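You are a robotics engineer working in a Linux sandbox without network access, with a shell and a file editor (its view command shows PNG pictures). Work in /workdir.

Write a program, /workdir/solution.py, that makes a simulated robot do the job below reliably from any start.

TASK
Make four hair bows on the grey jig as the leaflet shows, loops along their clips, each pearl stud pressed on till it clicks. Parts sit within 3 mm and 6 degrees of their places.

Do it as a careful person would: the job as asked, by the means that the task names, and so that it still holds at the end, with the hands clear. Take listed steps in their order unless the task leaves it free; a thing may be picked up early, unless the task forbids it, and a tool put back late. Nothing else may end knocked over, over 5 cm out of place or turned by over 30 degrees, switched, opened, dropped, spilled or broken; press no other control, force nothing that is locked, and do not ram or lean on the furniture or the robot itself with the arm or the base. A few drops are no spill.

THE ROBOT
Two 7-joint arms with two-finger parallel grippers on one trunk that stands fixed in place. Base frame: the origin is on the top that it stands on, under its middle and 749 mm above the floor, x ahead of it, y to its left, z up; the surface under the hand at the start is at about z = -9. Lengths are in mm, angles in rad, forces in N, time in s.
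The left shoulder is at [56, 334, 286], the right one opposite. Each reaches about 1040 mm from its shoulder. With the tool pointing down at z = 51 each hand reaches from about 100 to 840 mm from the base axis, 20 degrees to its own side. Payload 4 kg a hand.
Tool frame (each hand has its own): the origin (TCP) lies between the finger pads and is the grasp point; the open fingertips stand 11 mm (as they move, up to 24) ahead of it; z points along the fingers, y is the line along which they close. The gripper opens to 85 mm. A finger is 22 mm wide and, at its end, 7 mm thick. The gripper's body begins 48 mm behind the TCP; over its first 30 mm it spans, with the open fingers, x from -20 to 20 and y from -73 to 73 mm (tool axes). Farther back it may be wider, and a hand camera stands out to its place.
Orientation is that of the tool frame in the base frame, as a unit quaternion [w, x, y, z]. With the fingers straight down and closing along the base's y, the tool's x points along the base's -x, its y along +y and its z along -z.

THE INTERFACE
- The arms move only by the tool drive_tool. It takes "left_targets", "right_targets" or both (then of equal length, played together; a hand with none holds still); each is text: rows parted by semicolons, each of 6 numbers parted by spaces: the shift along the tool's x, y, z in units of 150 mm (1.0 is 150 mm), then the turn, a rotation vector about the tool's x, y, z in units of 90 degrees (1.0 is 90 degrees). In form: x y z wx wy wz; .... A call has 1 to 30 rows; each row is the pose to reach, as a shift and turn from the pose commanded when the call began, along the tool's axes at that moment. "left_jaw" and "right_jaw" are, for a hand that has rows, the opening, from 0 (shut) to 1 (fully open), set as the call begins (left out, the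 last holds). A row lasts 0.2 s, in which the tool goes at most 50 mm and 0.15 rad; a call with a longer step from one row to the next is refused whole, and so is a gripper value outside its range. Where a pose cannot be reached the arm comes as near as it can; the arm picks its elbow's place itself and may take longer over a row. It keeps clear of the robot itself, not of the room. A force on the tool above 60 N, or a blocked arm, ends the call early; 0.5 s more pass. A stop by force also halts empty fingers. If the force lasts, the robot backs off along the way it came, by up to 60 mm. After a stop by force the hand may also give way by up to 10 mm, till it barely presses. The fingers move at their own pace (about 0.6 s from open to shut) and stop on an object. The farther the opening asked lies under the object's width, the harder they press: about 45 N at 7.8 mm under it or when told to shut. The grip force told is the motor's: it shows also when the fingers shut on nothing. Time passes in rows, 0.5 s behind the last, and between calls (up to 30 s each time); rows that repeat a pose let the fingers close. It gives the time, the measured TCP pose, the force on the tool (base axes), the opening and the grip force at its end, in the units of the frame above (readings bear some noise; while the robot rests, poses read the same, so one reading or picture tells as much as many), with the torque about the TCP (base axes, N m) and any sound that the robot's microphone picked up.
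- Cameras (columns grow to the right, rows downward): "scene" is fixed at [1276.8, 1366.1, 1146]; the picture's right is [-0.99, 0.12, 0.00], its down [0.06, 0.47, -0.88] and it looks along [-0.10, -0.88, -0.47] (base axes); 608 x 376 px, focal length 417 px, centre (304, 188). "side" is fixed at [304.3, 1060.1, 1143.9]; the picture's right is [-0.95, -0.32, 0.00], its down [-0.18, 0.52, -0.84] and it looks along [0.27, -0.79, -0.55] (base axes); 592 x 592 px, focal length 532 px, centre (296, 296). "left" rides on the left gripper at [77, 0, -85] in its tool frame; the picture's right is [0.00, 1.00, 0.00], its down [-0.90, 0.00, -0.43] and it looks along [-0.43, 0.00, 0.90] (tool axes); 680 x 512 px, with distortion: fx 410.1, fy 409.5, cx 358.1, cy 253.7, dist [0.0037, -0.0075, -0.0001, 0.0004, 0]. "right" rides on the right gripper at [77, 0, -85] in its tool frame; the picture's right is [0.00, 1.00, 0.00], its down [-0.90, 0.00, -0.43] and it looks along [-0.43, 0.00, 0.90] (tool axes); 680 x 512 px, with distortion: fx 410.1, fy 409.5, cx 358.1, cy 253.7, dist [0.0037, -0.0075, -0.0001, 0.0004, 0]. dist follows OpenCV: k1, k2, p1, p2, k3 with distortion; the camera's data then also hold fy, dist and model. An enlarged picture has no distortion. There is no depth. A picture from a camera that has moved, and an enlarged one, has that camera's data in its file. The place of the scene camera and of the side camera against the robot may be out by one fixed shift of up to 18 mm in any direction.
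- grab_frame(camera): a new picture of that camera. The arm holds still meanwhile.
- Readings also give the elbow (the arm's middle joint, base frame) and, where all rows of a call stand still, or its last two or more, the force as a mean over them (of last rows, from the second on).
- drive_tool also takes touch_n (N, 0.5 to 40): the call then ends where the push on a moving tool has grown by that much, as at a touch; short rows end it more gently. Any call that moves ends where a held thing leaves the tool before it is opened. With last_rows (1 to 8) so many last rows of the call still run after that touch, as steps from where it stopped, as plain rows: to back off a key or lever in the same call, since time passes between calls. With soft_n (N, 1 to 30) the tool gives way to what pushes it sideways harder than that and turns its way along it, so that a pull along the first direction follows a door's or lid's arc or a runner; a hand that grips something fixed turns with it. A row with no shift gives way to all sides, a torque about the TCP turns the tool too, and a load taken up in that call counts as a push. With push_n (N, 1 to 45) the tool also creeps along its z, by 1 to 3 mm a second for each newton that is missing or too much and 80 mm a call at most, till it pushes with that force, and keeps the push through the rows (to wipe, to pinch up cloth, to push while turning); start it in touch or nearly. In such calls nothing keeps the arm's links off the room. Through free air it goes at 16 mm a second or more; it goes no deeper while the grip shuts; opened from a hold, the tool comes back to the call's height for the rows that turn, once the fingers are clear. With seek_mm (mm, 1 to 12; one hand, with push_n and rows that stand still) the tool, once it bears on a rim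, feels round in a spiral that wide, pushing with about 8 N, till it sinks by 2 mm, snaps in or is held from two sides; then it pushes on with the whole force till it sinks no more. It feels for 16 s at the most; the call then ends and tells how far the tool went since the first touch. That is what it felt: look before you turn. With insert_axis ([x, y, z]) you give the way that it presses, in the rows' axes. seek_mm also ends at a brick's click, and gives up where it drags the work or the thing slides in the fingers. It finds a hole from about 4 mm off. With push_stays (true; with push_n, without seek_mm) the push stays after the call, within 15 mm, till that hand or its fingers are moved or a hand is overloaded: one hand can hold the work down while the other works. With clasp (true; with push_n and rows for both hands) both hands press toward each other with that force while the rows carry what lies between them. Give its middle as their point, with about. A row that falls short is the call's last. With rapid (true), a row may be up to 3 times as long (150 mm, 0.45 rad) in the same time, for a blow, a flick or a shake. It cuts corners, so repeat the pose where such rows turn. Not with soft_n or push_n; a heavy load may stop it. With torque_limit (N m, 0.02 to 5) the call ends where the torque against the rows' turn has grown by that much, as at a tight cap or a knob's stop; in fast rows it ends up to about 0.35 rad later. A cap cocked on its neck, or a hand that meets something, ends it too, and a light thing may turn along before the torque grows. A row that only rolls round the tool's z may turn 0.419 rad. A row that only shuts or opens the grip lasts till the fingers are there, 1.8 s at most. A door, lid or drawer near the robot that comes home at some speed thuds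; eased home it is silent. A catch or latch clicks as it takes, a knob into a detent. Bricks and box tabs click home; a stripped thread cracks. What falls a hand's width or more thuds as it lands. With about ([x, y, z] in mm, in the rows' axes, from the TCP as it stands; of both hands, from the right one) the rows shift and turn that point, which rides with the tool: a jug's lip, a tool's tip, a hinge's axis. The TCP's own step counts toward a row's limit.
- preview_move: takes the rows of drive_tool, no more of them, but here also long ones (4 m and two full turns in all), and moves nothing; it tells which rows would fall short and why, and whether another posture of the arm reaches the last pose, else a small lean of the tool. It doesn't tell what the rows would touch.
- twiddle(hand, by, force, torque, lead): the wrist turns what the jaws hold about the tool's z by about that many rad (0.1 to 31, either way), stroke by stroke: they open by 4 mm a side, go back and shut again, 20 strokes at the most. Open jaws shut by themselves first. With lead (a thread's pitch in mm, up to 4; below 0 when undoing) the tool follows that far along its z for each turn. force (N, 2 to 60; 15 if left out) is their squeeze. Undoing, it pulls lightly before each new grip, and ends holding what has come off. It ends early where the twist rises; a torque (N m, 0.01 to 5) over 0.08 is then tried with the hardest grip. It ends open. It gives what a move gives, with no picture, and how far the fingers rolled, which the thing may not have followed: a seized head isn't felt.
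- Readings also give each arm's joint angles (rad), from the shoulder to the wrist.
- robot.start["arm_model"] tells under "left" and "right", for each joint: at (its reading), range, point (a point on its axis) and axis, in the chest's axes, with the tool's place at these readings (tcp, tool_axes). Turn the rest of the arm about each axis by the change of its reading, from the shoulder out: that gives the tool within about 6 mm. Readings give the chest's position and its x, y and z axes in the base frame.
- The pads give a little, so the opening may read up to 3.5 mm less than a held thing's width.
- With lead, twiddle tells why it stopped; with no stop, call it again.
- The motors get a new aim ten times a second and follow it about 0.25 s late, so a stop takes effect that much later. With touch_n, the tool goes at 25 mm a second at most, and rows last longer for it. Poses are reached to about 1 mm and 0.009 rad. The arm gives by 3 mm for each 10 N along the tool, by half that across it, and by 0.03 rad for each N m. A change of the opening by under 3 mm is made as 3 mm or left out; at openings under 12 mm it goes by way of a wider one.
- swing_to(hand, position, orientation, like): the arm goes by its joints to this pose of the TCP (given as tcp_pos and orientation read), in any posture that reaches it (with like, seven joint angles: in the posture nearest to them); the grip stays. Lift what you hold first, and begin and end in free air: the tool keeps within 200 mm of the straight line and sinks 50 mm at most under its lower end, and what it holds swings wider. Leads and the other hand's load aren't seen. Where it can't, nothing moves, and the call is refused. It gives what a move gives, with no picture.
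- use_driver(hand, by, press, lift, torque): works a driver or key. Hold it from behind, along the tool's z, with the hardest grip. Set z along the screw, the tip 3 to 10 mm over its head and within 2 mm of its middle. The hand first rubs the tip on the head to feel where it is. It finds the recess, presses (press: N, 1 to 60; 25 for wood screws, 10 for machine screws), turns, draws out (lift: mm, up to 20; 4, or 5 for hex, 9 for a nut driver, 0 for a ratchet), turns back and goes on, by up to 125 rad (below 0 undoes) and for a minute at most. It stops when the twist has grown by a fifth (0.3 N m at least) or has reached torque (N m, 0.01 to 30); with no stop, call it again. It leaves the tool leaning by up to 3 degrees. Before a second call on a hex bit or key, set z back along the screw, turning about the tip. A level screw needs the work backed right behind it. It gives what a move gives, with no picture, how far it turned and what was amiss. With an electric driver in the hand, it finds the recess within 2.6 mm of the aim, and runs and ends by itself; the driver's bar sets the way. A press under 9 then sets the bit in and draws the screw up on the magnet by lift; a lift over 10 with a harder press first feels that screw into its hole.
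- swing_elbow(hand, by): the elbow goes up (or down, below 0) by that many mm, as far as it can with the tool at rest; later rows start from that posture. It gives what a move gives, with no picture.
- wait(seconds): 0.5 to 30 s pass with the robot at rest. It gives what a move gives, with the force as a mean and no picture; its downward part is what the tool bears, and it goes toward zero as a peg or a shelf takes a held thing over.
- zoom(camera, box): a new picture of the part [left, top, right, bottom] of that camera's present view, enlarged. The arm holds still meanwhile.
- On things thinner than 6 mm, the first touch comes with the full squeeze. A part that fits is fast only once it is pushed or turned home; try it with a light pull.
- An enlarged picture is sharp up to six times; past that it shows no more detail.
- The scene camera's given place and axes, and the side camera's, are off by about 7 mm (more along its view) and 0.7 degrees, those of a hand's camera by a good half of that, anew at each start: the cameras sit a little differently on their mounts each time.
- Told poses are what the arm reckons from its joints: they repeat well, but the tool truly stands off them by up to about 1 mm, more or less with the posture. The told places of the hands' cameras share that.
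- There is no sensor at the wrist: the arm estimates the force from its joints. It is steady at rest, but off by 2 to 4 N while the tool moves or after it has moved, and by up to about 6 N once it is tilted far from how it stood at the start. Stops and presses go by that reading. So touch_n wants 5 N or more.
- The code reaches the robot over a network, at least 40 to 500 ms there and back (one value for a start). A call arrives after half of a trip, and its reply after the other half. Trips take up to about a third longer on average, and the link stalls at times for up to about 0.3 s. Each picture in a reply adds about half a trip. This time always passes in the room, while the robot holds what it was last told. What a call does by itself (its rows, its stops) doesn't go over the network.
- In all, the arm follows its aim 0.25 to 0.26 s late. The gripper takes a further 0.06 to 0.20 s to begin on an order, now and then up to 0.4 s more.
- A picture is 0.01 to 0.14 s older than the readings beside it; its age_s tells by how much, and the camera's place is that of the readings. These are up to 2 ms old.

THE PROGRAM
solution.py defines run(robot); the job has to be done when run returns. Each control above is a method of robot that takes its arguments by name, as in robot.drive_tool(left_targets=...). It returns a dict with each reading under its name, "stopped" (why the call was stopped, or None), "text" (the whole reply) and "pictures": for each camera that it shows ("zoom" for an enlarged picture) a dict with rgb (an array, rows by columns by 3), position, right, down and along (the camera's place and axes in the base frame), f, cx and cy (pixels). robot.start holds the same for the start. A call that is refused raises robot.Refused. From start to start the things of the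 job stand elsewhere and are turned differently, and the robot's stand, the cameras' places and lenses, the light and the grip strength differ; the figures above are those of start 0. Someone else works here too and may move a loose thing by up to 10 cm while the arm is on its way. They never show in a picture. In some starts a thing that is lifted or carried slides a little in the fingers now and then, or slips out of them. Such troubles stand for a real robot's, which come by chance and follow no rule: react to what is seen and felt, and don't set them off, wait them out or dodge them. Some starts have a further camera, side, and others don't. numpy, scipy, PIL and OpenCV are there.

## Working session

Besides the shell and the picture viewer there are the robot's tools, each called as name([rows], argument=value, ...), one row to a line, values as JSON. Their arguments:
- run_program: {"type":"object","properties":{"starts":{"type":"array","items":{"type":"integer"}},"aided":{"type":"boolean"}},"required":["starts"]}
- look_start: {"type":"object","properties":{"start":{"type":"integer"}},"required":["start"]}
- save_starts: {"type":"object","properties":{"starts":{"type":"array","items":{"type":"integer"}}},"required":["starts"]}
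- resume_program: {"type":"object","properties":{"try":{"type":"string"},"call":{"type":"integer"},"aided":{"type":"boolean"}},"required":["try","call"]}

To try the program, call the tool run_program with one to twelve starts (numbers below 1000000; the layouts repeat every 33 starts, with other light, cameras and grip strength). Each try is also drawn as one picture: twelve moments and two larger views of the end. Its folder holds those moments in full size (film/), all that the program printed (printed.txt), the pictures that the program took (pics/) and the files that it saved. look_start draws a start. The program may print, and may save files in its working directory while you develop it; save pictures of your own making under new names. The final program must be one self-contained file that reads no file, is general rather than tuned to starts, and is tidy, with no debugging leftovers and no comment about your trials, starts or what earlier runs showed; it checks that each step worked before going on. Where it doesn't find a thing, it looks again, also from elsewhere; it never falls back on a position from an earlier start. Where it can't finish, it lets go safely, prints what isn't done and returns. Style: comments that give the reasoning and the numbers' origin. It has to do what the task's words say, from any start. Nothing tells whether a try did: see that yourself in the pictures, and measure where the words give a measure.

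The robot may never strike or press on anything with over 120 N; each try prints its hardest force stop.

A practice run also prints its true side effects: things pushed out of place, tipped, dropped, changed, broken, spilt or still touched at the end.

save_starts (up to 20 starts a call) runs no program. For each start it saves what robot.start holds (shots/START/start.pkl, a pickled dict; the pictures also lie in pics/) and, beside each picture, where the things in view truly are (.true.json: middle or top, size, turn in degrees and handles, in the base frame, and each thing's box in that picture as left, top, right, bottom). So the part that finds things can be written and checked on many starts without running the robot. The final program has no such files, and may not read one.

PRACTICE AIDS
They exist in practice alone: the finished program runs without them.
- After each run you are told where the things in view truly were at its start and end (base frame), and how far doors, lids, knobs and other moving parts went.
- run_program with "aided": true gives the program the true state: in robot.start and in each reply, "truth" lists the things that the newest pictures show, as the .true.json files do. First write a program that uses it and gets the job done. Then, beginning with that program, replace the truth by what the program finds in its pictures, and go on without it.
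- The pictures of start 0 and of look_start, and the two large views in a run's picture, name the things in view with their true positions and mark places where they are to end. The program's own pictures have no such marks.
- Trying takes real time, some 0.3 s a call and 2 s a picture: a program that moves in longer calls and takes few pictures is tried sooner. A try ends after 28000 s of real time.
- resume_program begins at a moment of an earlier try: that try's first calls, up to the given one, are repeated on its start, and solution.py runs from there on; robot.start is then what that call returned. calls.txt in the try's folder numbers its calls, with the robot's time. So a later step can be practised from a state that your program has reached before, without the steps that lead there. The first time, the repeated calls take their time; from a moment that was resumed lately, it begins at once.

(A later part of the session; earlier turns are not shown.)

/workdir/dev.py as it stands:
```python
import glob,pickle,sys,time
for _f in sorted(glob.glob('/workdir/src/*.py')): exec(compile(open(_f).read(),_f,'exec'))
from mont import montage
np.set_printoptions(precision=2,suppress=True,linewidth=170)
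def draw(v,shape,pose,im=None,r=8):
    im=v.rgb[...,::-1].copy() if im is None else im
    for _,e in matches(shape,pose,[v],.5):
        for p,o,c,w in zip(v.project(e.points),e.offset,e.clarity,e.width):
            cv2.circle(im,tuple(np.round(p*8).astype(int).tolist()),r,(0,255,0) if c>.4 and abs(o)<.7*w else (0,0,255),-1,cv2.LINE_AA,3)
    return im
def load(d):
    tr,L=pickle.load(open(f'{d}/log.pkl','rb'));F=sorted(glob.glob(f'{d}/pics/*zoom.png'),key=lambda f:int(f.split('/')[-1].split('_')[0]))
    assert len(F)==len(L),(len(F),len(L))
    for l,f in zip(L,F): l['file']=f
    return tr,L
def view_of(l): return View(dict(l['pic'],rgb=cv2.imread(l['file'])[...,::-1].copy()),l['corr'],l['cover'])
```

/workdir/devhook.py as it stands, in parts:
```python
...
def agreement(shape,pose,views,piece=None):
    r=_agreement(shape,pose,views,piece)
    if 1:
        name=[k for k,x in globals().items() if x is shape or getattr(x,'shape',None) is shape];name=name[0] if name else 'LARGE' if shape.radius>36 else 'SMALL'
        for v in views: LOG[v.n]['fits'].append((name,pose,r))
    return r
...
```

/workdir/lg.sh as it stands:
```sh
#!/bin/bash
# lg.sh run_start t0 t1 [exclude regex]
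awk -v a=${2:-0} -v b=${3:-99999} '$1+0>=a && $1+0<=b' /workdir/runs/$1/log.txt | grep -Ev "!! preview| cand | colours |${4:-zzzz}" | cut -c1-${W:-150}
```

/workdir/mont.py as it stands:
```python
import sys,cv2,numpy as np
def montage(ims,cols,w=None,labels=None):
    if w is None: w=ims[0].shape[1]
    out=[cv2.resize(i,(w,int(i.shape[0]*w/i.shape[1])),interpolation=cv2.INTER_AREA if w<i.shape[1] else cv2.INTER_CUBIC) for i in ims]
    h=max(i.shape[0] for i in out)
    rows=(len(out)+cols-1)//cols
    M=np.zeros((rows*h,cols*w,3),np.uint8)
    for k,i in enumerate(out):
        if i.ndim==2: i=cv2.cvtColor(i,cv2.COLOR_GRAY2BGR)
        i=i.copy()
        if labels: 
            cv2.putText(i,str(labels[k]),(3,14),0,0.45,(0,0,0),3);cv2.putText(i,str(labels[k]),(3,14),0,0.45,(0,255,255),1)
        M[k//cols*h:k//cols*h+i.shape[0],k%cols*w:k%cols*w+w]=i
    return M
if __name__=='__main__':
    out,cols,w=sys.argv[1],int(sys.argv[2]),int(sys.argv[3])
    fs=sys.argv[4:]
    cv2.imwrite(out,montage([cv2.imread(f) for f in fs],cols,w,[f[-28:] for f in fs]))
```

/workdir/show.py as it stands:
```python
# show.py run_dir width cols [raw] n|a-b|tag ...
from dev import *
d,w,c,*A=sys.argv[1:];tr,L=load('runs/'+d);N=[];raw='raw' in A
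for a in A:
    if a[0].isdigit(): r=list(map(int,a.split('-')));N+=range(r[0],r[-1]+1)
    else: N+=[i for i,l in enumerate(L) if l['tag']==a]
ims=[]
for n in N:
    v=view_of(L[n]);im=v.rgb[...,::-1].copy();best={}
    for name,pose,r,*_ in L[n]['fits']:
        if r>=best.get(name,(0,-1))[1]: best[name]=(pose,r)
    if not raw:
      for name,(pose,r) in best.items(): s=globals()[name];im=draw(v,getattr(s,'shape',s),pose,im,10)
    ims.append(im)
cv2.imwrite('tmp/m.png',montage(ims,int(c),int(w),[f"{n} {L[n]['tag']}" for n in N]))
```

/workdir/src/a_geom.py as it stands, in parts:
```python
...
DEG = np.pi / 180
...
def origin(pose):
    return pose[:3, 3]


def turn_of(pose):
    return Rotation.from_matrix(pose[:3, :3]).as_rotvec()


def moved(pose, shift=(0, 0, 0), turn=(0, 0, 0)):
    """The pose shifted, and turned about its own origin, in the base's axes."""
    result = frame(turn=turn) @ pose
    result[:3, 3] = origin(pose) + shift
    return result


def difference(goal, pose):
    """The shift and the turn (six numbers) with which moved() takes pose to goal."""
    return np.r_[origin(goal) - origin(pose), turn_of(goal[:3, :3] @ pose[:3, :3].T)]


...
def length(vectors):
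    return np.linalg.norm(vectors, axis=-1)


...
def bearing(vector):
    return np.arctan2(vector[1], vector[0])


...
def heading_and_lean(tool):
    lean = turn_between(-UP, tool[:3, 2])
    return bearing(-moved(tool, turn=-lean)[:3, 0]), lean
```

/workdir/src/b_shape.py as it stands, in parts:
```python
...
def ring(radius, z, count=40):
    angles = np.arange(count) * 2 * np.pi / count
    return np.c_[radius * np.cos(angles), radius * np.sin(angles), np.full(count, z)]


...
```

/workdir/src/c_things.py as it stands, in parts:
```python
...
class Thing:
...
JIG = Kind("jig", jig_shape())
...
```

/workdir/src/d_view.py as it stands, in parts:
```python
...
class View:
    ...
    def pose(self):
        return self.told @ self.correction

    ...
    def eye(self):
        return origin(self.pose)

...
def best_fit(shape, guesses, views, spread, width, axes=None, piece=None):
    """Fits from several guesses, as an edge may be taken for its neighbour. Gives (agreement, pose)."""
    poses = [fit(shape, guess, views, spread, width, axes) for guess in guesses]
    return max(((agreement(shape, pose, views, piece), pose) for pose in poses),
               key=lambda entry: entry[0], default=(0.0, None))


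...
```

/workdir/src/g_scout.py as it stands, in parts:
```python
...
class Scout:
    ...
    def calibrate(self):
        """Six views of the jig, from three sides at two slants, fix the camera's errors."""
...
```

```bash
cd /workdir && cat > tr.sh <<'E'
#!/bin/bash
# tr.sh run: troubles per start, counted, with the first time
for d in /workdir/runs/$1_start*; do echo "== $(basename $d) $(tail -1 $d/log.txt | cut -c1-24)"; grep -E "^ *[0-9.]+ #-?[0-9]+ [A-Z]" $d/log.txt | sed -E 's/stopped in row [0-9]+ \(right hand\): //; s/; the commanded.*//' | awk '{t=$1" "$2; $1="";$2=""; if(!($0 in c)){o[n++]=$0; f[$0]=t}; c[$0]++} END{for(i=0;i<n;i++) print f[o[i]], "x" c[o[i]], substr(o[i],3,95)}' | head -${2:-8}; done
E
chmod +x tr.sh; ./tr.sh 014 9; grep -h " shut " runs/014_start{11,33}/log.txt | awk '$4>10{print $4"/"$5}' | head -40 | tr '\n' ' '
```

```text
== 014_start11 3176.4 #813 cpu 1123.676
413.9 #116 x6 The large loop for bow 1: the fingers didn't close on its middle
568.4 #142 x6 The large loop for bow 2: the fingers didn't close on its middle
908.5 #202 x1 The large loop for bow 1: it has slipped out of the fingers
953.7 #214 x1 The clip for bow 1: it doesn't sit in its place
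1122.3 #259 x6 The clip for bow 1: no such part is in sight
2565.8 #679 x1 The large loop for bow 2: it doesn't sit in the fingers as it should
2871.6 #759 x1 The small loop for bow 3: the fingers didn't close on its middle
== 014_start12 1578.1 #397 cpu 375.4502
631.9 #205 x1 The clip for bow 4: the held thing left the tool
869.3 #251 x1 The large loop for bow 4: the held thing left the tool
1180.1 #312 x14 The stud for bow 1: the hand can't come over it
== 014_start2 3147.4 #935 cpu 1323.356
230.0 #83 x3 The clip for bow 3: the held thing left the tool
550.6 #148 x1 The large loop for bow 2: it has slipped out of the fingers
706.7 #207 x1 The large loop for bow 2: no such part is in sight
757.2 #219 x1 The clip for bow 2: it doesn't sit in its place
919.6 #272 x11 The clip for bow 2: no such part is in sight
2641.1 #814 x14 The small loop for bow 1: the fingers can't get at it
== 014_start33 5847.3 #2296 cpu 2864.84
282.6 #114 x2 The large loop for bow 1: the fingers didn't close on its middle
390.1 #135 x1 The large loop for bow 2: the fingers didn't close on its middle
436.4 #142 x1 The large loop for bow 2: it has slipped out of the fingers
613.8 #215 x12 The large loop for bow 2: no such part is in sight
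997.6 #372 x9 The large loop for bow 3: the fingers didn't close on its middle
4260.0 #1754 x1 The large loop for bow 3: it has slipped out of the fingers
4417.5 #1824 x4 The large loop for bow 3: no such part is in sight
5365.2 #2235 x12 The stud for bow 1: it doesn't click
== 014_start4 2369.1 #787 cpu 837.5760
1601.0 #578 x3 The small loop for bow 4: no such part is in sight
== 014_start6   49.1 #8 cpu 3.98637131
49.1 #8 x1 Traceback (most recent call last):
15.2/6.5 15.2/13.8 15.2/25.2 14.8/17.3 15.2/10.8 15.2/12.9 15.2/10.1 15.2/11.9 15.6/8.2 15.6/10.8 15.2/7.6 15.2/11.6 16.0/18.5 15.2/8.4 15.2/7.3 16.3/13.1 16.7/24.6 15.6/15.2 23.2/0.5 15.2/25.4 14.4/66.8 15.6/34.8 15.6/39.5 15.6/40.7 15.1/4.4 15.1/3.2 15.7/3.0 15.1/2.8 17.1/11.6 14.8/4.4 15.1/3.7 15.1/3.4 14.8/5.3 15.7/4.0 15.1/4.9 14.8/5.6 15.1/4.2 15.1/3.4 15.1/3.5 15.7/4.2 
```

```bash
cd /workdir && grep colours runs/014_start*/log.txt | awk '$2<70' | cut -c1-140; python3 show.py 014_start6 450 3 2 5 8; W=130 ./lg.sh 014_start33 5340 5400 | head -32
```

```text
runs/014_start11/log.txt:  53.1 #8 colours [[0.005, 0.333], [0.023, 0.112], [0.004, 0.048], [0.001, 0.523]]
runs/014_start11/log.txt:2132.7 #562 colours [[0.0, 0.05], [0.008, 0.095], [0.0, 0.548]]
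runs/014_start11/log.txt:2325.4 #619 colours [[0.0, 0.05], [0.008, 0.095], [0.0, 0.548]]
runs/014_start11/log.txt:2525.9 #673 colours [[0.0, 0.05], [0.008, 0.095], [0.0, 0.548]]
runs/014_start11/log.txt:2753.5 #738 colours [[0.008, 0.095], [0.0, 0.548], [0.0, 0.05]]
runs/014_start11/log.txt:2805.5 #747 colours [[0.006, 0.711], [0.005, 0.076], [0.005, 0.171], [0.02, 0.299]]
runs/014_start11/log.txt:2850.7 #756 colours [[0.006, 0.711], [0.005, 0.076], [0.02, 0.299], [0.005, 0.171]]
runs/014_start11/log.txt:2879.1 #761 colours [[0.006, 0.711], [0.005, 0.076], [0.02, 0.299], [0.005, 0.171]]
runs/014_start11/log.txt:2931.2 #770 colours [[0.006, 0.711], [0.005, 0.076], [0.005, 0.171], [0.02, 0.299]]
runs/014_start12/log.txt:  54.1 #8 colours [[0.003, 0.279], [0.009, 0.041], [0.096, 0.19], [0.068, 0.648]]
runs/014_start12/log.txt:1030.0 #285 colours [[0.024, 0.491], [0.016, 0.054], [0.003, 0.752], [0.008, 0.197]]
runs/014_start12/log.txt:1077.4 #294 colours [[0.016, 0.054], [0.003, 0.752], [0.008, 0.197], [0.024, 0.491]]
runs/014_start2/log.txt:  53.6 #9 colours [[0.008, 0.34], [0.04, 0.231], [0.012, 0.083], [0.0, 0.327]]
runs/014_start2/log.txt:2549.4 #794 colours [[0.007, 0.13], [0.0, 0.365], [0.002, 0.318], [0.006, 0.125]]
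runs/014_start2/log.txt:2595.3 #803 colours [[0.0, 0.365], [0.002, 0.318], [0.006, 0.125], [0.007, 0.13]]
runs/014_start2/log.txt:2633.8 #812 colours [[0.033, 0.056], [0.044, 0.483], [0.009, 0.515], [0.016, 0.279]]
runs/014_start2/log.txt:2647.2 #816 colours [[0.033, 0.056], [0.044, 0.483], [0.009, 0.515], [0.016, 0.279]]
runs/014_start2/log.txt:2674.7 #822 colours [[0.033, 0.056], [0.044, 0.483], [0.009, 0.515], [0.016, 0.279]]
runs/014_start2/log.txt:2696.8 #828 colours [[0.033, 0.056], [0.044, 0.483], [0.009, 0.515], [0.016, 0.279]]
runs/014_start2/log.txt:2718.3 #834 colours [[0.033, 0.056], [0.044, 0.483], [0.009, 0.515], [0.016, 0.279]]
runs/014_start2/log.txt:2761.7 #843 colours [[0.033, 0.056], [0.009, 0.515], [0.016, 0.279], [0.044, 0.483]]
runs/014_start2/log.txt:2813.0 #852 colours [[0.009, 0.515], [0.016, 0.279], [0.044, 0.483], [0.033, 0.056]]
runs/014_start2/log.txt:2839.2 #858 colours [[0.009, 0.515], [0.016, 0.279], [0.044, 0.483], [0.033, 0.056]]
runs/014_start2/log.txt:2861.1 #864 colours [[0.009, 0.515], [0.016, 0.279], [0.044, 0.483], [0.033, 0.056]]
runs/014_start2/log.txt:2882.5 #870 colours [[0.009, 0.515], [0.016, 0.279], [0.044, 0.483], [0.033, 0.056]]
runs/014_start2/log.txt:2905.1 #876 colours [[0.009, 0.515], [0.016, 0.279], [0.044, 0.483], [0.033, 0.056]]
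runs/014_start2/log.txt:2926.9 #882 colours [[0.009, 0.515], [0.016, 0.279], [0.044, 0.483], [0.033, 0.056]]
runs/014_start2/log.txt:2948.3 #888 colours [[0.009, 0.515], [0.016, 0.279], [0.044, 0.483], [0.033, 0.056]]
runs/014_start2/log.txt:2970.1 #894 colours [[0.009, 0.515], [0.016, 0.279], [0.044, 0.483], [0.033, 0.056]]
runs/014_start2/log.txt:2992.2 #900 colours [[0.009, 0.515], [0.016, 0.279], [0.044, 0.483], [0.033, 0.056]]
runs/014_start2/log.txt:3013.9 #906 colours [[0.009, 0.515], [0.016, 0.279], [0.044, 0.483], [0.033, 0.056]]
runs/014_start33/log.txt:  49.3 #8 colours [[0.006, 0.273], [0.036, 0.165], [0.004, 0.04], [0.002, 0.465]]
runs/014_start33/log.txt:1174.8 #444 colours [[0.003, 0.09], [0.002, 0.553], [0.01, 0.412]]
runs/014_start33/log.txt:1375.8 #522 colours [[0.003, 0.09], [0.002, 0.553], [0.01, 0.412]]
runs/014_start33/log.txt:1574.8 #601 colours [[0.003, 0.09], [0.002, 0.553], [0.01, 0.412]]
runs/014_start33/log.txt:1763.2 #680 colours [[0.003, 0.09], [0.002, 0.553], [0.01, 0.412]]
runs/014_start33/log.txt:1960.3 #757 colours [[0.003, 0.09], [0.01, 0.412], [0.002, 0.553]]
runs/014_start33/log.txt:2129.4 #835 colours [[0.003, 0.09], [0.01, 0.412], [0.002, 0.553]]
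runs/014_start33/log.txt:2304.1 #913 colours [[0.003, 0.09], [0.01, 0.412], [0.002, 0.553]]
runs/014_start33/log.txt:2476.0 #986 colours [[0.003, 0.09], [0.01, 0.412], [0.002, 0.553]]
runs/014_start33/log.txt:2643.1 #1057 colours [[0.003, 0.09], [0.01, 0.412], [0.002, 0.553]]
runs/014_start33/log.txt:2834.4 #1138 colours [[0.003, 0.09], [0.01, 0.412], [0.002, 0.553]]
runs/014_start33/log.txt:3023.1 #1213 colours [[0.003, 0.09], [0.01, 0.412], [0.002, 0.553]]
runs/014_start33/log.txt:3208.6 #1298 colours [[0.003, 0.09], [0.01, 0.412], [0.002, 0.553]]
runs/014_start33/log.txt:3394.3 #1382 colours [[0.003, 0.09], [0.01, 0.412], [0.002, 0.553]]
runs/014_start33/log.txt:3547.3 #1455 colours [[0.003, 0.09], [0.01, 0.412], [0.002, 0.553]]
runs/014_start33/log.txt:3711.2 #1527 colours [[0.003, 0.09], [0.01, 0.412], [0.002, 0.553]]
runs/014_start33/log.txt:3858.8 #1600 colours [[0.003, 0.09], [0.01, 0.412], [0.002, 0.553]]
runs/014_start33/log.txt:4027.3 #1670 colours [[0.003, 0.09], [0.01, 0.412], [0.002, 0.553]]
runs/014_start33/log.txt:4223.9 #1749 colours [[0.003, 0.09], [0.01, 0.412], [0.002, 0.553]]
runs/014_start33/log.txt:4417.5 #1824 colours [[0.01, 0.412], [0.002, 0.553]]
runs/014_start33/log.txt:4562.6 #1886 colours [[0.01, 0.412], [0.002, 0.553]]
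runs/014_start33/log.txt:4716.3 #1968 colours [[0.01, 0.412], [0.002, 0.553]]
runs/014_start33/log.txt:4881.4 #2047 colours [[0.01, 0.412], [0.002, 0.553]]
runs/014_start33/log.txt:5051.6 #2130 colours [[0.01, 0.412], [0.002, 0.553]]
runs/014_start33/log.txt:5201.1 #2202 colours [[0.01, 0.412], [0.002, 0.553]]
runs/014_start33/log.txt:5217.0 #2208 colours [[0.031, 0.041], [0.009, 0.857], [0.03, 0.295], [0.047, 0.419]]
runs/014_start33/log.txt:5261.4 #2217 colours [[0.031, 0.041], [0.03, 0.295], [0.047, 0.419], [0.009, 0.857]]
runs/014_start4/log.txt:  54.4 #8 colours [[0.005, 0.383], [0.002, 0.022], [0.015, 0.092], [0.033, 0.759]]
runs/014_start4/log.txt:1122.3 #421 colours [[0.006, 0.196], [0.004, 0.155], [0.006, 0.574]]
runs/014_start4/log.txt:1370.2 #499 colours [[0.006, 0.196], [0.006, 0.574], [0.004, 0.155]]
runs/014_start4/log.txt:1601.0 #578 colours [[0.006, 0.574], [0.004, 0.155], [0.006, 0.196]]
runs/014_start4/log.txt:1777.3 #640 colours [[0.006, 0.574], [0.004, 0.155], [0.006, 0.196]]
runs/014_start4/log.txt:1972.5 #712 colours [[0.006, 0.574], [0.004, 0.155], [0.006, 0.196]]
runs/014_start4/log.txt:2036.6 #733 colours [[0.006, 0.574], [0.004, 0.155], [0.006, 0.196], [0.014, 0.047]]
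runs/014_start6/log.txt:  49.1 #8 colours [[0.14, 0.195], [0.051, 0.626], [0.007, 0.298], [0.007, 0.066]]
5340.8 #2235 yaw small loop [1.68 0.93] T[0.1 0.3 0.7] yaw 0.0 tilt 0
5340.8 #2235 yaw large loop [1.77 0.9 ] T[-0.3  0.4  0.2] yaw -0.1 tilt 0
5347.4 #2235 touch [0.42 0.11 1.22]
5348.4 #2235 push [-0.42 -0.11 -1.5 ] [0.42 0.41 1.02] [-1.2  0.   9.5] 0.0
5349.4 #2235 push [-0.84 -0.52 -3.  ] [0.32 0.31 1.02] [-1.5  0.1 11.5] 0.0
5350.4 #2235 push [-1.15 -0.83 -4.5 ] [0.52 0.41 0.92] [-1.7 -0.7 13.8] 0.0
5351.3 #2235 push [-1.67 -1.25 -6.  ] [0.22 0.11 0.72] [-2.  -0.7 17.3] 0.0
5352.3 #2235 push [-1.89 -1.36 -7.5 ] [0.32 0.31 0.32] [-2.2 -0.8 19.3] 0.0
5353.3 #2235 push [-2.21 -1.67 -9.  ] [0.52 0.41 0.32] [-2.4 -1.1 21.1] 0.0
5354.2 #2235 push [ -2.73  -2.08 -10.5 ] [0.32 0.21 0.22] [-2.2 -1.1 24.7] 0.0
5355.2 #2235 push [ -3.04  -2.29 -12.  ] [0.22 0.21 0.12] [-2.4 -1.3 26.7] 0.0
5356.2 #2235 push [ -3.26  -2.5  -13.5 ] [ 0.42  0.51 -0.08] [-3.1 -1.7 30.6] 0.0
5357.2 #2235 push [ -3.68  -3.01 -15.  ] [-0.78  0.01 -0.68] [-3.4 -1.4 31. ] 0.0
5358.1 #2235 push [ -2.9   -3.03 -16.5 ] [-0.48  0.31 -0.78] [-5.8 -1.9 34.3] 0.0
5359.1 #2235 push [ -2.42  -3.34 -18.  ] [ 0.12  0.61 -1.38] [-6.1 -1.4 34.5] 0.0
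5360.1 #2235 push [ -2.53  -3.95 -19.5 ] [ 0.22  0.41 -1.48] [-7.  -1.2 37.3] 0.0
5361.1 #2235 push [ -2.75  -4.36 -21.  ] [ 0.12  0.41 -1.48] [-6.5 -2.3 41.2] 0.0
5362.0 #2235 push [ -2.87  -4.77 -22.5 ] [-0.08  0.11 -1.58] [-5.9 -1.5 43. ] 0.0
5365.2 #2235 The stud for bow 1: it doesn't click
5378.8 #2237 swing [ 0.14  0.09 -0.53  1.7  -0.03  1.17  0.07] [ 0.62  0.06 -0.01  1.72 -0.08  1.17  0.12] 
5382.8 #2237 touch [ 0.12  0.01 -0.18]
5383.7 #2237 push [-0.12 -0.01 -1.5 ] [ 0.12  0.11 -0.38] [-2.2  1.8  3.7] 0.0
5384.7 #2237 push [-0.24 -0.12 -3.  ] [ 0.32  0.31 -0.38] [-1.1  1.7  5.7] 0.0
5385.7 #2237 push [-0.55 -0.43 -4.5 ] [ 0.02  0.11 -0.58] [-2.3  1.6  9.1] 0.0
5386.7 #2237 push [-0.57 -0.55 -6.  ] [ 0.02  0.21 -0.68] [-2.7  1.7 11.3] 0.0
5387.6 #2237 push [-0.59 -0.76 -7.5 ] [ 0.22  0.41 -0.68] [-2.7  1.6 13.3] 0.0
5388.6 #2237 push [-0.81 -1.17 -9.  ] [ 0.32  0.21 -0.98] [-3.6  1.6 17.6] 0.0
5389.6 #2237 push [ -1.13  -1.38 -10.5 ] [ 0.52  0.31 -0.98] [-3.7  1.1 20.2] 0.0
5390.6 #2237 push [ -1.64  -1.69 -12.  ] [ 0.52  0.51 -1.08] [-3.5  0.  24. ] 0.0
5391.5 #2237 push [ -2.16  -2.2  -13.5 ] [ 0.42  0.41 -1.08] [-4.   0.5 25.8] 0.0
5392.5 #2237 push [ -2.58  -2.61 -15.  ] [ 0.12  0.11 -1.18] [-3.8 -0.7 28.7] 0.0
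5393.5 #2237 push [ -2.7   -2.73 -16.5 ] [ 0.22  0.21 -1.28] [-3.9 -2.1 31.1] 0.0
```

View /workdir/tmp/m.png

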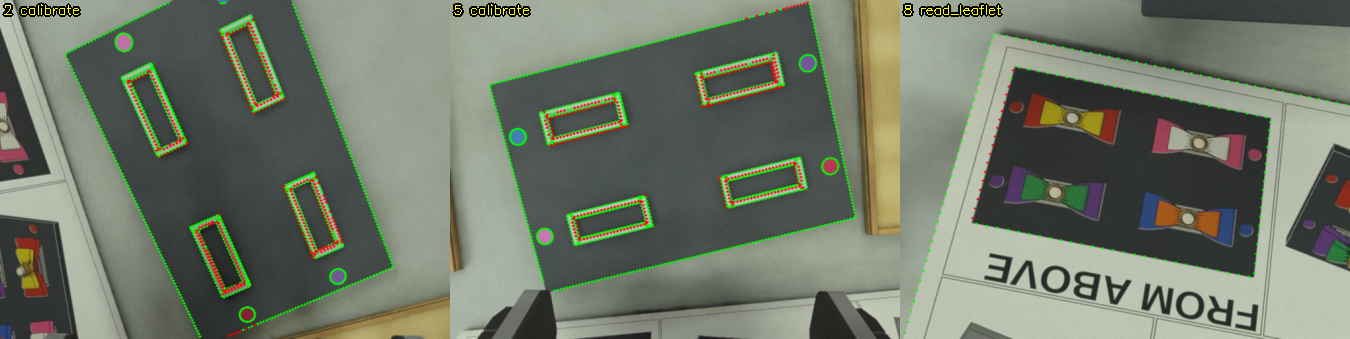

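```bash
cd /workdir && cat > pr.py <<'E'
import re,sys,glob
for d in sorted(glob.glob(f'runs/{sys.argv[1]}_start*')):
    out=[];cur=None
    for l in open(d+'/log.txt'):
        n=lambda:[float(x) for x in re.findall(r'-?\d+\.\d*',l)]
        if ' touch [' in l: cur=[n()[3],0,0,0,''];out.append(cur)
        elif ' push [' in l: v=n();cur[1:4]=v[3],v[6],max(cur[3],v[9])
        elif 'heard: snap' in l and cur: cur[4]+='C'
    print(d[5:],' '.join('(%.1f>%.1f %dmm %dN%s)'%(c[0],c[2],-c[1],c[3],c[4]) for c in out))
E
python3 pr.py 014; W=130 ./lg.sh 014_start33 5305 5341 | head; python3 show.py 014_start33 330 4 2232-2237 2295 2296
```

```text
014_start11 (0.7>-1.0 9mm 17NC) (0.8>-1.0 13mm 20NC) (0.7>-1.0 7mm 13NC)
014_start12 (1.3>0.0 4mm 9NC) (1.2>-0.3 4mm 10NCC)
014_start2 (1.3>0.2 3mm 7NC) (1.1>-0.2 6mm 13NC)
014_start33 (1.2>-1.6 22mm 43N) (-0.2>-1.4 22mm 42N) (-0.2>-1.1 22mm 44N) (-0.2>-1.2 22mm 42N) (1.0>-1.0 19mm 38NC) (-0.5>-1.2 22mm 43N) (-0.4>-1.3 22mm 42N) (-0.2>-1.4 22mm 44N) (-0.4>-1.6 22mm 43N) (-0.4>-1.4 22mm 43N) (-0.3>-1.3 22mm 43N) (-0.5>-1.6 22mm 45N) (-0.5>-1.4 22mm 43N) (-0.6>-1.3 21mm 39NC)
014_start4 (1.4>-0.7 18mm 37NC) (1.4>-0.8 18mm 33NC) (1.6>-0.6 21mm 34NC) (1.4>-0.8 16mm 32NC)
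014_start6 
5305.6 #2226 yaw small loop [0.64 0.91] T[0.1 0.5 0.7] yaw 0.1 tilt 0
5305.6 #2226 yaw large loop [1.8 0.9] T[0.2 0.6 0.2] yaw -0.1 tilt 0
5305.6 #2226 ==== stud 0
5313.0 #2228 measure stud [244.8  181.68  -0.55] [8.   0.28 0.94] T[-0.2 -0.3  0.6] yaw 0.0 tilt 0
5313.0 #2228 flat 0.94 T[-0.2 -0.3  0.6] yaw 0.0 tilt 0
5315.1 #2228 grasp [244.77 181.71  25.67] -105 [-0. -0.] 25.0 [ 0.   -0.   26.22]
5318.9 #2229 above [-0.16 -0.07  0.  ] 0.93
5322.6 #2229 shut 15.9 19.2 [-0.12 -0.33 25.95]
5328.0 #2231 post [-0.4   0.18  0.  ] 0.85
5328.0 #2231 site 0 [-0.53  0.21  0.  ] 0.76
```

View /workdir/tmp/m.png

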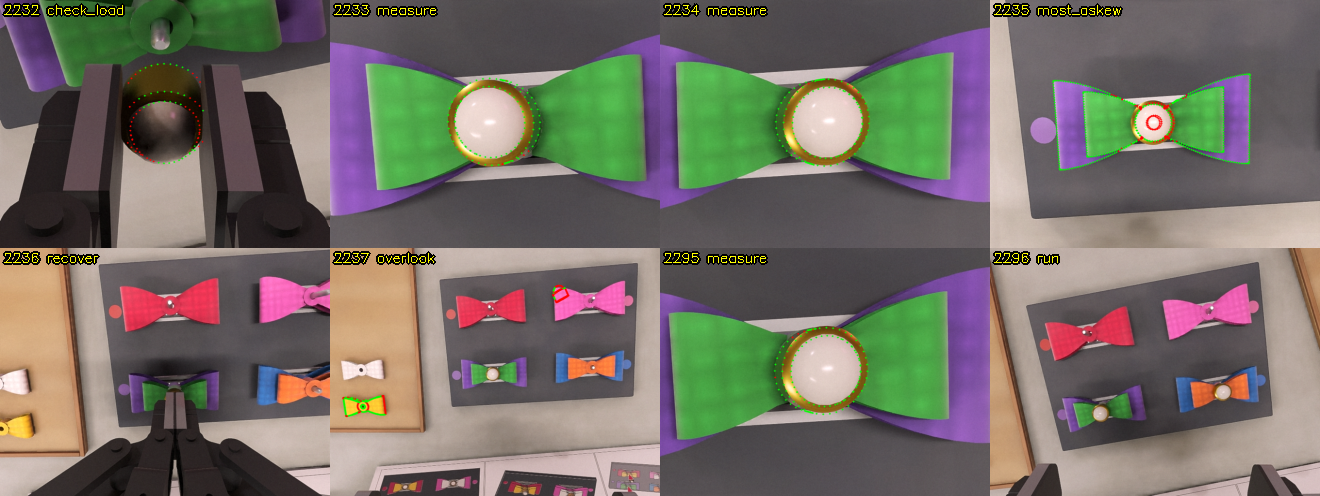

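```bash
cd /workdir && python3 - <<'E'
from dev import *
tr,L=load('runs/014_start33')
last=None
for n in range(2233,2297):
    T_=[t for t in L[n]['truth'] or [] if length(np.array(t['centre'][:2])-(379,-36))<5]
    s=' | '.join('%s %s y%s t%s'%(t['name'][:5],np.round(np.array(t['centre'])-(379,-36,0),1),t['yaw'],t.get('tilt')) for t in T_)
    if s!=last and len(T_)==4: print(n,round(L[n]['t']),s);last=s
print(T_[-1])
E
grep -B3 -A1 "heard: snap" runs/014_start33/log.txt | tail -5 | cut -c1-120; grep -h heard runs/01[34]*/log.txt | sed 's/.*!! //' | sort | uniq -c
```

```text
2233 5337 bow c [-1. -1. 28.] y-43.0 t0 | large [-1. -1. 25.] y135.0 t0 | small [-1. -1. 35.] y-45.0 t0 | pearl [-1. -1. 50.] y125.0 t0
2236 5365 bow c [-1. -1. 28.] y-43.0 t0 | large [-1. -1. 25.] y135.0 t0 | small [-1. -1. 35.] y-45.0 t0 | pearl [-1. -1. 48.] y124.0 t0
2238 5400 bow c [-1. -1. 28.] y-43.0 t0 | large [-1. -1. 25.] y135.0 t0 | small [ 0. -1. 35.] y-45.0 t0 | pearl [-1. -1. 48.] y124.0 t0
2246 5471 bow c [-1. -1. 28.] y-43.0 t0 | large [ 0. -1. 25.] y135.0 t0 | small [ 0. -1. 35.] y-45.0 t0 | pearl [-1. -1. 48.] y123.0 t0
2259 5540 bow c [ 0. -1. 28.] y-43.0 t0 | large [ 0. -1. 25.] y135.0 t0 | small [ 0. -1. 35.] y-45.0 t0 | pearl [-1. -1. 48.] y123.0 t0
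2265 5598 bow c [ 0. -1. 28.] y-44.0 t0 | large [ 0. -1. 25.] y135.0 t0 | small [ 0. -1. 35.] y-45.0 t0 | pearl [-1. -1. 48.] y122.0 t0
2269 5632 bow c [ 0. -1. 28.] y-44.0 t0 | large [ 0. -1. 25.] y135.0 t0 | small [ 0. -1. 35.] y-45.0 t0 | pearl [-1. -1. 48.] y123.0 t0
2273 5667 bow c [ 0. -1. 28.] y-44.0 t0 | large [ 0.  0. 25.] y135.0 t0 | small [ 0.  0. 35.] y-44.0 t0 | pearl [ 0. -1. 48.] y123.0 t0
2277 5702 bow c [ 0. -1. 28.] y-44.0 t0 | large [ 0.  0. 25.] y136.0 t0 | small [ 0.  0. 35.] y-44.0 t0 | pearl [ 0. -1. 48.] y123.0 t0
2282 5737 bow c [ 0. -1. 28.] y-44.0 t0 | large [ 0.  0. 25.] y136.0 t0 | small [ 0.  0. 35.] y-43.0 t0 | pearl [ 0. -1. 48.] y123.0 t0
2286 5772 bow c [-1.  0. 28.] y-44.0 t0 | large [ 0.  0. 25.] y136.0 t0 | small [ 0.  0. 35.] y-43.0 t0 | pearl [ 0. -1. 48.] y123.0 t0
2290 5807 bow c [-1.  0. 28.] y-44.0 t0 | large [ 0.  0. 25.] y136.0 t0 | small [ 0.  0. 35.] y-43.0 t0 | pearl [ 0.  0. 48.] y123.0 t0
2294 5842 bow c [ 0.  0. 28.] y-44.0 t0 | large [ 0.  0. 25.] y136.0 t0 | small [ 0.  0. 35.] y-43.0 t0 | pearl [ 0.  0. 49.] y123.0 t0
{'name': 'pearl stud', 'centre': [379.0, -36.0, 49.0], 'size': [16.0, 16.0, 15.0], 'yaw': 123.0, 'tilt': 0, 'foot_top_z': [41.0, 56.0]}
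5834.5 #2293 push [ -2.7   -3.43 -16.5 ] [ 0.12  0.11 -1.18] [-3.9 -0.8 31.1] 0.0
5835.5 #2293 push [ -2.82  -3.54 -18.  ] [ 0.22  0.11 -1.28] [-4.7 -1.7 35.2] 0.0
5836.4 #2293 push [ -3.03  -3.65 -19.5 ] [ 0.22  0.11 -1.28] [-5.  -2.1 37.2] 0.0
5837.4 #2293 !! drive_tool heard: snap
5837.4 #2293 push [ -3.25  -3.76 -21.  ] [ 0.32  0.11 -1.28] [-5.6 -2.6 39.5] 0.0
      1  998.5 #261 misfit [-0.55  0.42 -0.68 -0.11 -0.07 -0.02] ['heard: snap']
      1 1044.4 #271 misfit [-0.23  0.24  0.09  0.15 -0.13 -0.06] ['heard: snap']
      1 1092.7 #281 misfit [-0.33  0.43  0.17  0.08  0.2   0.03] ['heard: snap']
     17 drive_tool heard: snap
      1 drive_tool heard: thud
```

```bash
cd /workdir && python3 - <<'E'
import re
for s,idx in ((4,range(4)),(33,[0,4]),(11,range(3))):
    out=[]
    for l in open(f'runs/014_start{s}/log.txt'):
        v=[float(x) for x in re.findall(r'-?\d+\.\d*',l)]
        if ' touch [' in l: out.append(['%.1f'%v[3]])
        elif ' push [' in l: out[-1].append('%d:%.1f'%(v[9],v[6]))
    for i in idx: print(s,' '.join(out[i]))
E
```

```text
4 1.4 9:1.1 11:0.9 13:0.8 17:0.6 19:0.5 23:0.3 25:0.3 26:0.2 30:0.1 32:0.1 34:-0.1 37:-0.7
4 1.4 6:1.4 8:1.2 12:1.1 13:1.1 15:0.9 18:0.8 20:0.8 23:0.7 25:0.6 28:0.1 29:-0.2 33:-0.8
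4 1.6 6:1.4 8:1.4 10:1.2 12:1.1 15:0.9 16:0.9 18:0.8 21:0.8 23:0.8 26:0.7 28:0.6 30:0.1 32:-0.1 34:-0.6
4 1.4 9:1.4 10:1.2 14:1.1 16:1.1 17:0.8 21:0.8 23:0.7 26:0.5 29:0.3 30:-0.1 32:-0.8
33 1.2 9:1.0 11:1.0 13:0.9 17:0.7 19:0.3 21:0.3 24:0.2 26:0.1 30:-0.1 31:-0.7 34:-0.8 34:-1.4 37:-1.5 41:-1.5 43:-1.6
33 1.0 7:0.7 10:0.6 12:0.6 15:0.5 16:0.3 19:0.2 21:0.2 24:0.2 27:0.1 29:0.0 32:0.0 34:-0.1 38:-1.0
11 0.7 6:0.6 9:0.4 11:0.2 13:-0.3 15:-1.2 17:-1.0
11 0.8 6:0.6 7:0.6 9:0.5 12:0.4 13:0.3 15:0.3 18:0.1 19:-0.7 20:-1.0
11 0.7 4:0.5 8:0.5 9:0.0 12:-0.3 13:-1.0
```

```bash
cd /workdir && W=130 ./lg.sh 014_start2 2630 2650 | head -5;  python3 show.py 014_start2 450 3 813 815 816; cp tmp/m.png tmp/m1.png; grep "small loop" runs/014_start4/log.txt | awk '$1<1500' | grep -E "cand|conf|new|gone" | cut -c1-110 | head -24
```

```text
2631.9 #811 measure large loop [472.07 -94.37  23.79] [29.    0.16  0.72] T[ 0.1 -0.4 -0.1] yaw 0.2 tilt 0
2631.9 #811 misfit [ 0.27 -0.64 -0.3   0.12  0.1   0.21]
2633.8 #812 yaw large loop [0.21 0.84] T[ 0.1 -0.3 -0.4] yaw 0.2 tilt 0
2633.8 #812 ==== small loop 0
2641.1 #814 measure small loop [289.94 307.65   2.67] [7.88 1.24 0.66] T[ 0.   0.7 -0.1] yaw -0.3 tilt 0
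  66.7 #15 cand small loop [341. 142.   8.] 0 [0.73 0.67 0.91 0.87]
  66.7 #16 cand small loop [272. 173.  10.] 1 [0.52 0.77 0.9  0.9 ]
  75.2 #21 conf small loop [341. 141.  11.] [8.16 0.29] T[-2.6  1.   0.6] yaw -0.8 tilt 0
  75.2 #22 conf small loop [274. 171.  15.] [12.87  0.53] T[-0.6  1.3  5.3] yaw -0.8 tilt 0
  75.2 #25 new small loop [274. 171.  15.]
 111.3 #50 cand small loop [222.  22.   7.] 1 [0.7  0.68 0.9  0.86]
 111.3 #51 cand small loop [215. 193.   8.] 1 [0.62 0.68 0.9  0.87]
 111.3 #52 cand small loop [342. 140.   6.] 0 [0.58 0.73 0.91 0.89]
 111.3 #53 cand small loop [273. 171.   7.] 1 [0.5  0.75 0.92 0.9 ]
 120.8 #56 conf small loop [223.  22.   9.] [6.53 0.33] T[-4.3  0.8 -1.1] yaw -1.0 tilt 0
 120.8 #57 conf small loop [217. 190.  14.] [11.32  0.64] T[-0.2 -0.9  3.7] yaw -1.5 tilt 0
 120.8 #58 conf small loop [342. 140.   6.] [3.24 0.3 ] T[-1.8 -0.  -4.3] yaw -1.0 tilt 0
 120.8 #59 conf small loop [274. 169.  13.] [10.6   0.61] T[-0.7 -0.7  3. ] yaw -1.1 tilt 0
 120.8 #61 new small loop [217. 190.  14.]
 127.5 #63 gone small loop [274.42 171.35  15.28]
 127.5 #64 cand small loop [272. 169.   8.] 0 [0.66 0.71 0.95 0.95]
 127.5 #65 cand small loop [223.  19.  10.] 1 [0.58 0.63 0.93 0.93]
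 136.6 #71 conf small loop [272. 168.  12.] [9.11 0.43] T[-2.6 -2.1  1.5] yaw -0.2 tilt 0
 136.6 #72 conf small loop [222.  19.   9.] [6.48 0.4 ] T[-4.6 -1.8 -1.1] yaw -0.9 tilt 0
 141.5 #77 gone small loop [216.77 190.14  13.74]
 141.5 #78 cand small loop [271. 171.  10.] 1 [0.73 0.79 0.92 0.9 ]
 141.5 #79 cand small loop [340. 139.   7.] 1 [0.64 0.75 0.9  0.89]
 141.5 #80 cand small loop [212. 192.  10.] 1 [0.64 0.72 0.91 0.89]
 148.9 #82 conf small loop [272. 170.  13.] [11.07  0.42] T[-3.   0.   3.5] yaw -0.3 tilt 0
```

View /workdir/tmp/m1.png

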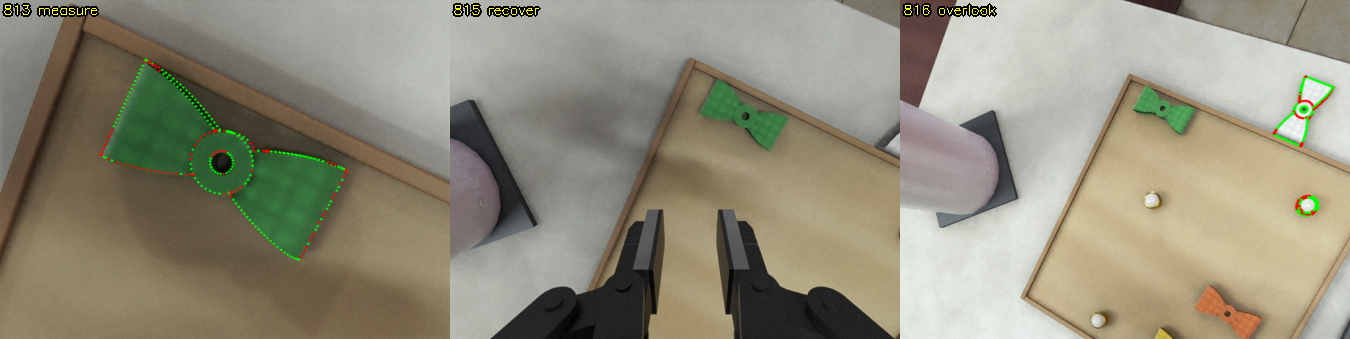

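```bash
cd /workdir && grep " cal " runs/014_start*/log.txt | cut -c10-140; grep " measure " runs/014_start4/log.txt | cut -c1-120 | awk 'NR%4==1' | head -9; python3 - <<'E'
from dev import *
tr,L=load('runs/014_start4')
for n in (14,15,16,21,22,49,50,56): 
    t=L[n]['tool'];h,l=heading_and_lean(t);p=L[n]['pic'];print(n,L[n]['tag'],round(L[n]['t'],1),origin(t),round(h/DEG,1),l/DEG,round(p['f']),round(p['cx']),round(p['cy']),p.get('age_s'))
print(L[0]['corr'])
p=pickle.load(open('shots/4/start.pkl','rb'))['pictures']['right'];print({k:v for k,v in p.items() if k in('f','fy','cx','cy','dist')})
E
python3 show.py 014_start4 330 4 15 21 50 56
```

```text
start11/log.txt:  46.2 #7 cal [0.76 0.72 0.69 0.72 0.7  0.63] [435.02 -18.71  12.12] [-3.77 -3.23 -6.03]
start12/log.txt:  47.2 #7 cal [0.75 0.7  0.69 0.72 0.7  0.77] [ 417.13 -101.88    7.27] [-1.54 -5.72  2.  ]
start2/log.txt:  47.1 #8 cal [0.74 0.67 0.67 0.72 0.69 0.74] [452.18 -28.13  10.79] [-1.99 -5.77  5.02]
start33/log.txt:  43.0 #7 cal [0.72 0.63 0.67 0.7  0.69 0.69] [446.26 -50.34   7.45] [-3.11 -0.68 -4.2 ]
start4/log.txt:  47.4 #7 cal [0.7  0.67 0.61 0.63 0.34 0.66] [447.15 -86.76  13.22] [-0.08 -0.09  5.42]
start6/log.txt:  42.8 #7 cal [0.68 0.64 0.61 0.68 0.63 0.7 ] [425.75 -53.37   6.79] [-0.99 -1.83  0.23]
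 290.8 #155 measure clip [ 588.81 -155.48   -3.8 ] [-1.02  1.17  0.76] T[-1.1 -0.1 -0.8] yaw -0.5 tilt 0
 370.0 #171 measure clip [ 724.81 -311.76    3.68] [6.46 1.47 0.69] T[-0.8 -0.4 -1.3] yaw -0.9 tilt 0
 531.4 #229 measure large loop [ 634.29 -238.65    6.95] [9.73 0.87 0.62] T[-0.7 -0.7  1. ] yaw -0.9 tilt 0
 617.9 #247 measure large loop [ 671.04 -194.15    5.75] [8.53 0.63 0.65] T[-0.9 -1.2 -0.2] yaw -0.9 tilt 0
 893.4 #341 measure small loop [275.28 170.1    5.44] [8.22 0.98 0.69] T[0.4 0.1 0.6] yaw -0.4 tilt 0
1382.4 #501 measure small loop [216.96 190.5    5.73] [8.51 0.83 0.73] T[ 0.  -0.5  0.9] yaw -0.8 tilt 0
2046.5 #735 measure small loop [343.23 138.95   4.5 ] [7.28 0.69 0.66] T[-0.8 -1.  -0.3] yaw -0.7 tilt 0
2159.8 #753 measure stud [379.2  -78.91  47.85] [50.63  1.63  0.8 ] T[-1.  -1.1  2. ] yaw 0.0 tilt 0
2233.2 #766 measure stud [411.17 188.55  -2.9 ] [-0.12  0.54  0.71] T[-0.8 -0.4  0.2] yaw 0.0 tilt 0
14 scan 66.7 [438.35   5.78 328.54] -136.1 [ 20.86 -12.51   0.  ] 408 359 254 0.046
15 spot_parts 66.7 [438.35   5.76 328.64] -136.1 [ 20.85 -12.52   0.  ] 2471 1058 300 0.037
16 spot_parts 66.7 [438.45   5.66 328.64] -136.1 [ 20.85 -12.52   0.  ] 2473 1436 149 0.028
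21 confirm 75.2 [487.91 -43.24 320.45] -136.1 [ 20.85 -12.5    0.  ] 2473 1454 288 0.03
22 confirm 75.2 [487.78 -43.03 320.63] -136.1 [ 20.85 -12.53   0.  ] 2471 1824 143 0.025
49 scan 111.3 [320.07 -39.25 335.61] -125.5 [19.5   0.37 -0.  ] 408 359 254 0.022
50 spot_parts 111.3 [320.07 -39.28 335.61] -125.5 [19.49  0.36 -0.  ] 2444 591 386 0.048
56 confirm 120.8 [377.04 -77.6  321.31] -125.5 [19.53  0.39 -0.  ] 2473 989 378 0.024
[[ 1.   -0.01 -0.01 -0.08]
 [ 0.01  1.    0.01 -0.09]
 [ 0.01 -0.01  1.    5.42]
 [ 0.    0.    0.    1.  ]]
{'f': 410.1, 'cx': 358.1, 'cy': 253.7, 'fy': 409.5, 'dist': array([ 0.  , -0.01, -0.  ,  0.  ,  0.  ])}
```

View /workdir/tmp/m.png

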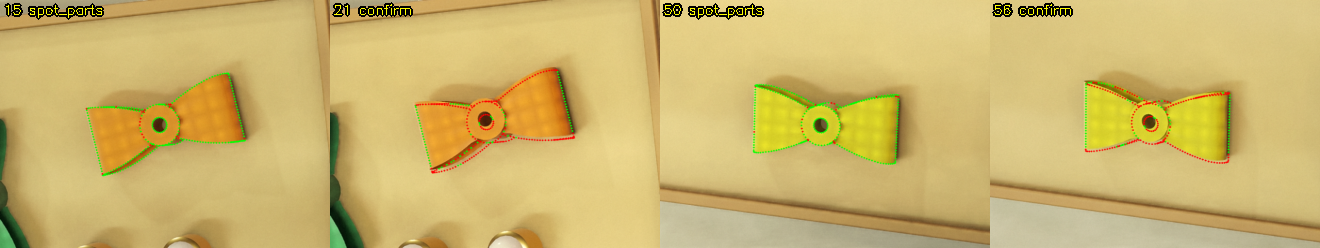

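```bash
cd /workdir && cat > t6.py <<'E'
from dev import *
import glob
for d in sys.argv[1:]:
    tr,L=load('runs/'+d);corr=np.eye(4);V=[view_of(l) for l in L if l['tag']=='calibrate']
    for v in V: v.correction=corr
    g=max([f for l in L if l['tag']=='find_jig' for f in l['fits']],key=lambda f:f[2])[1]
    jig=Thing(JIG,g);print(d,origin(g),bearing(g[:,0])/DEG,tr[0]['centre'],tr[0]['yaw'])
    for k in range(1):
        calibrate(jig,V,corr);print(np.round([agreement(JIG.shape,jig.pose,[v]) for v in V],2),origin(jig.pose),round(bearing(jig.pose[:,0])/DEG,1),origin(corr),turn_of(corr)/DEG,round(length(corr[:3,2]),4))
    for v in V:
        s,p=best_fit(JIG.shape,[moved(jig.pose,x) for x in np.r_[[(0,0,0)],ring(2,0,6)]],[v],(9,9,.01,1e-4,1e-4,.1),1.5);print('  ',round(s,2),(difference(p,jig.pose)/(1,1,1,DEG,DEG,DEG))[[0,1,5]],end='')
    print()
E
python3 t6.py 014_start4; python3 show.py 014_start4 640 2 6 7
```

```text
014_start4 [450.26 -85.71  18.89] 140.84294379059332 [449.0, -86.0, 8.0] 141.0
[0.7  0.67 0.61 0.63 0.34 0.66] [447.15 -86.76  13.22] 140.0 [-0.08 -0.09  5.42] [-0.43 -0.37  0.77] 1.0017
   0.73 [-0.21  0.11  0.01]   0.7 [ 0.21 -0.11 -0.06]   0.63 [0.05 0.09 0.02]   0.65 [ 0.15 -0.21 -0.01]   0.62 [-0.49  1.05 -0.05]   0.71 [-0.09 -0.17 -0.04]
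```

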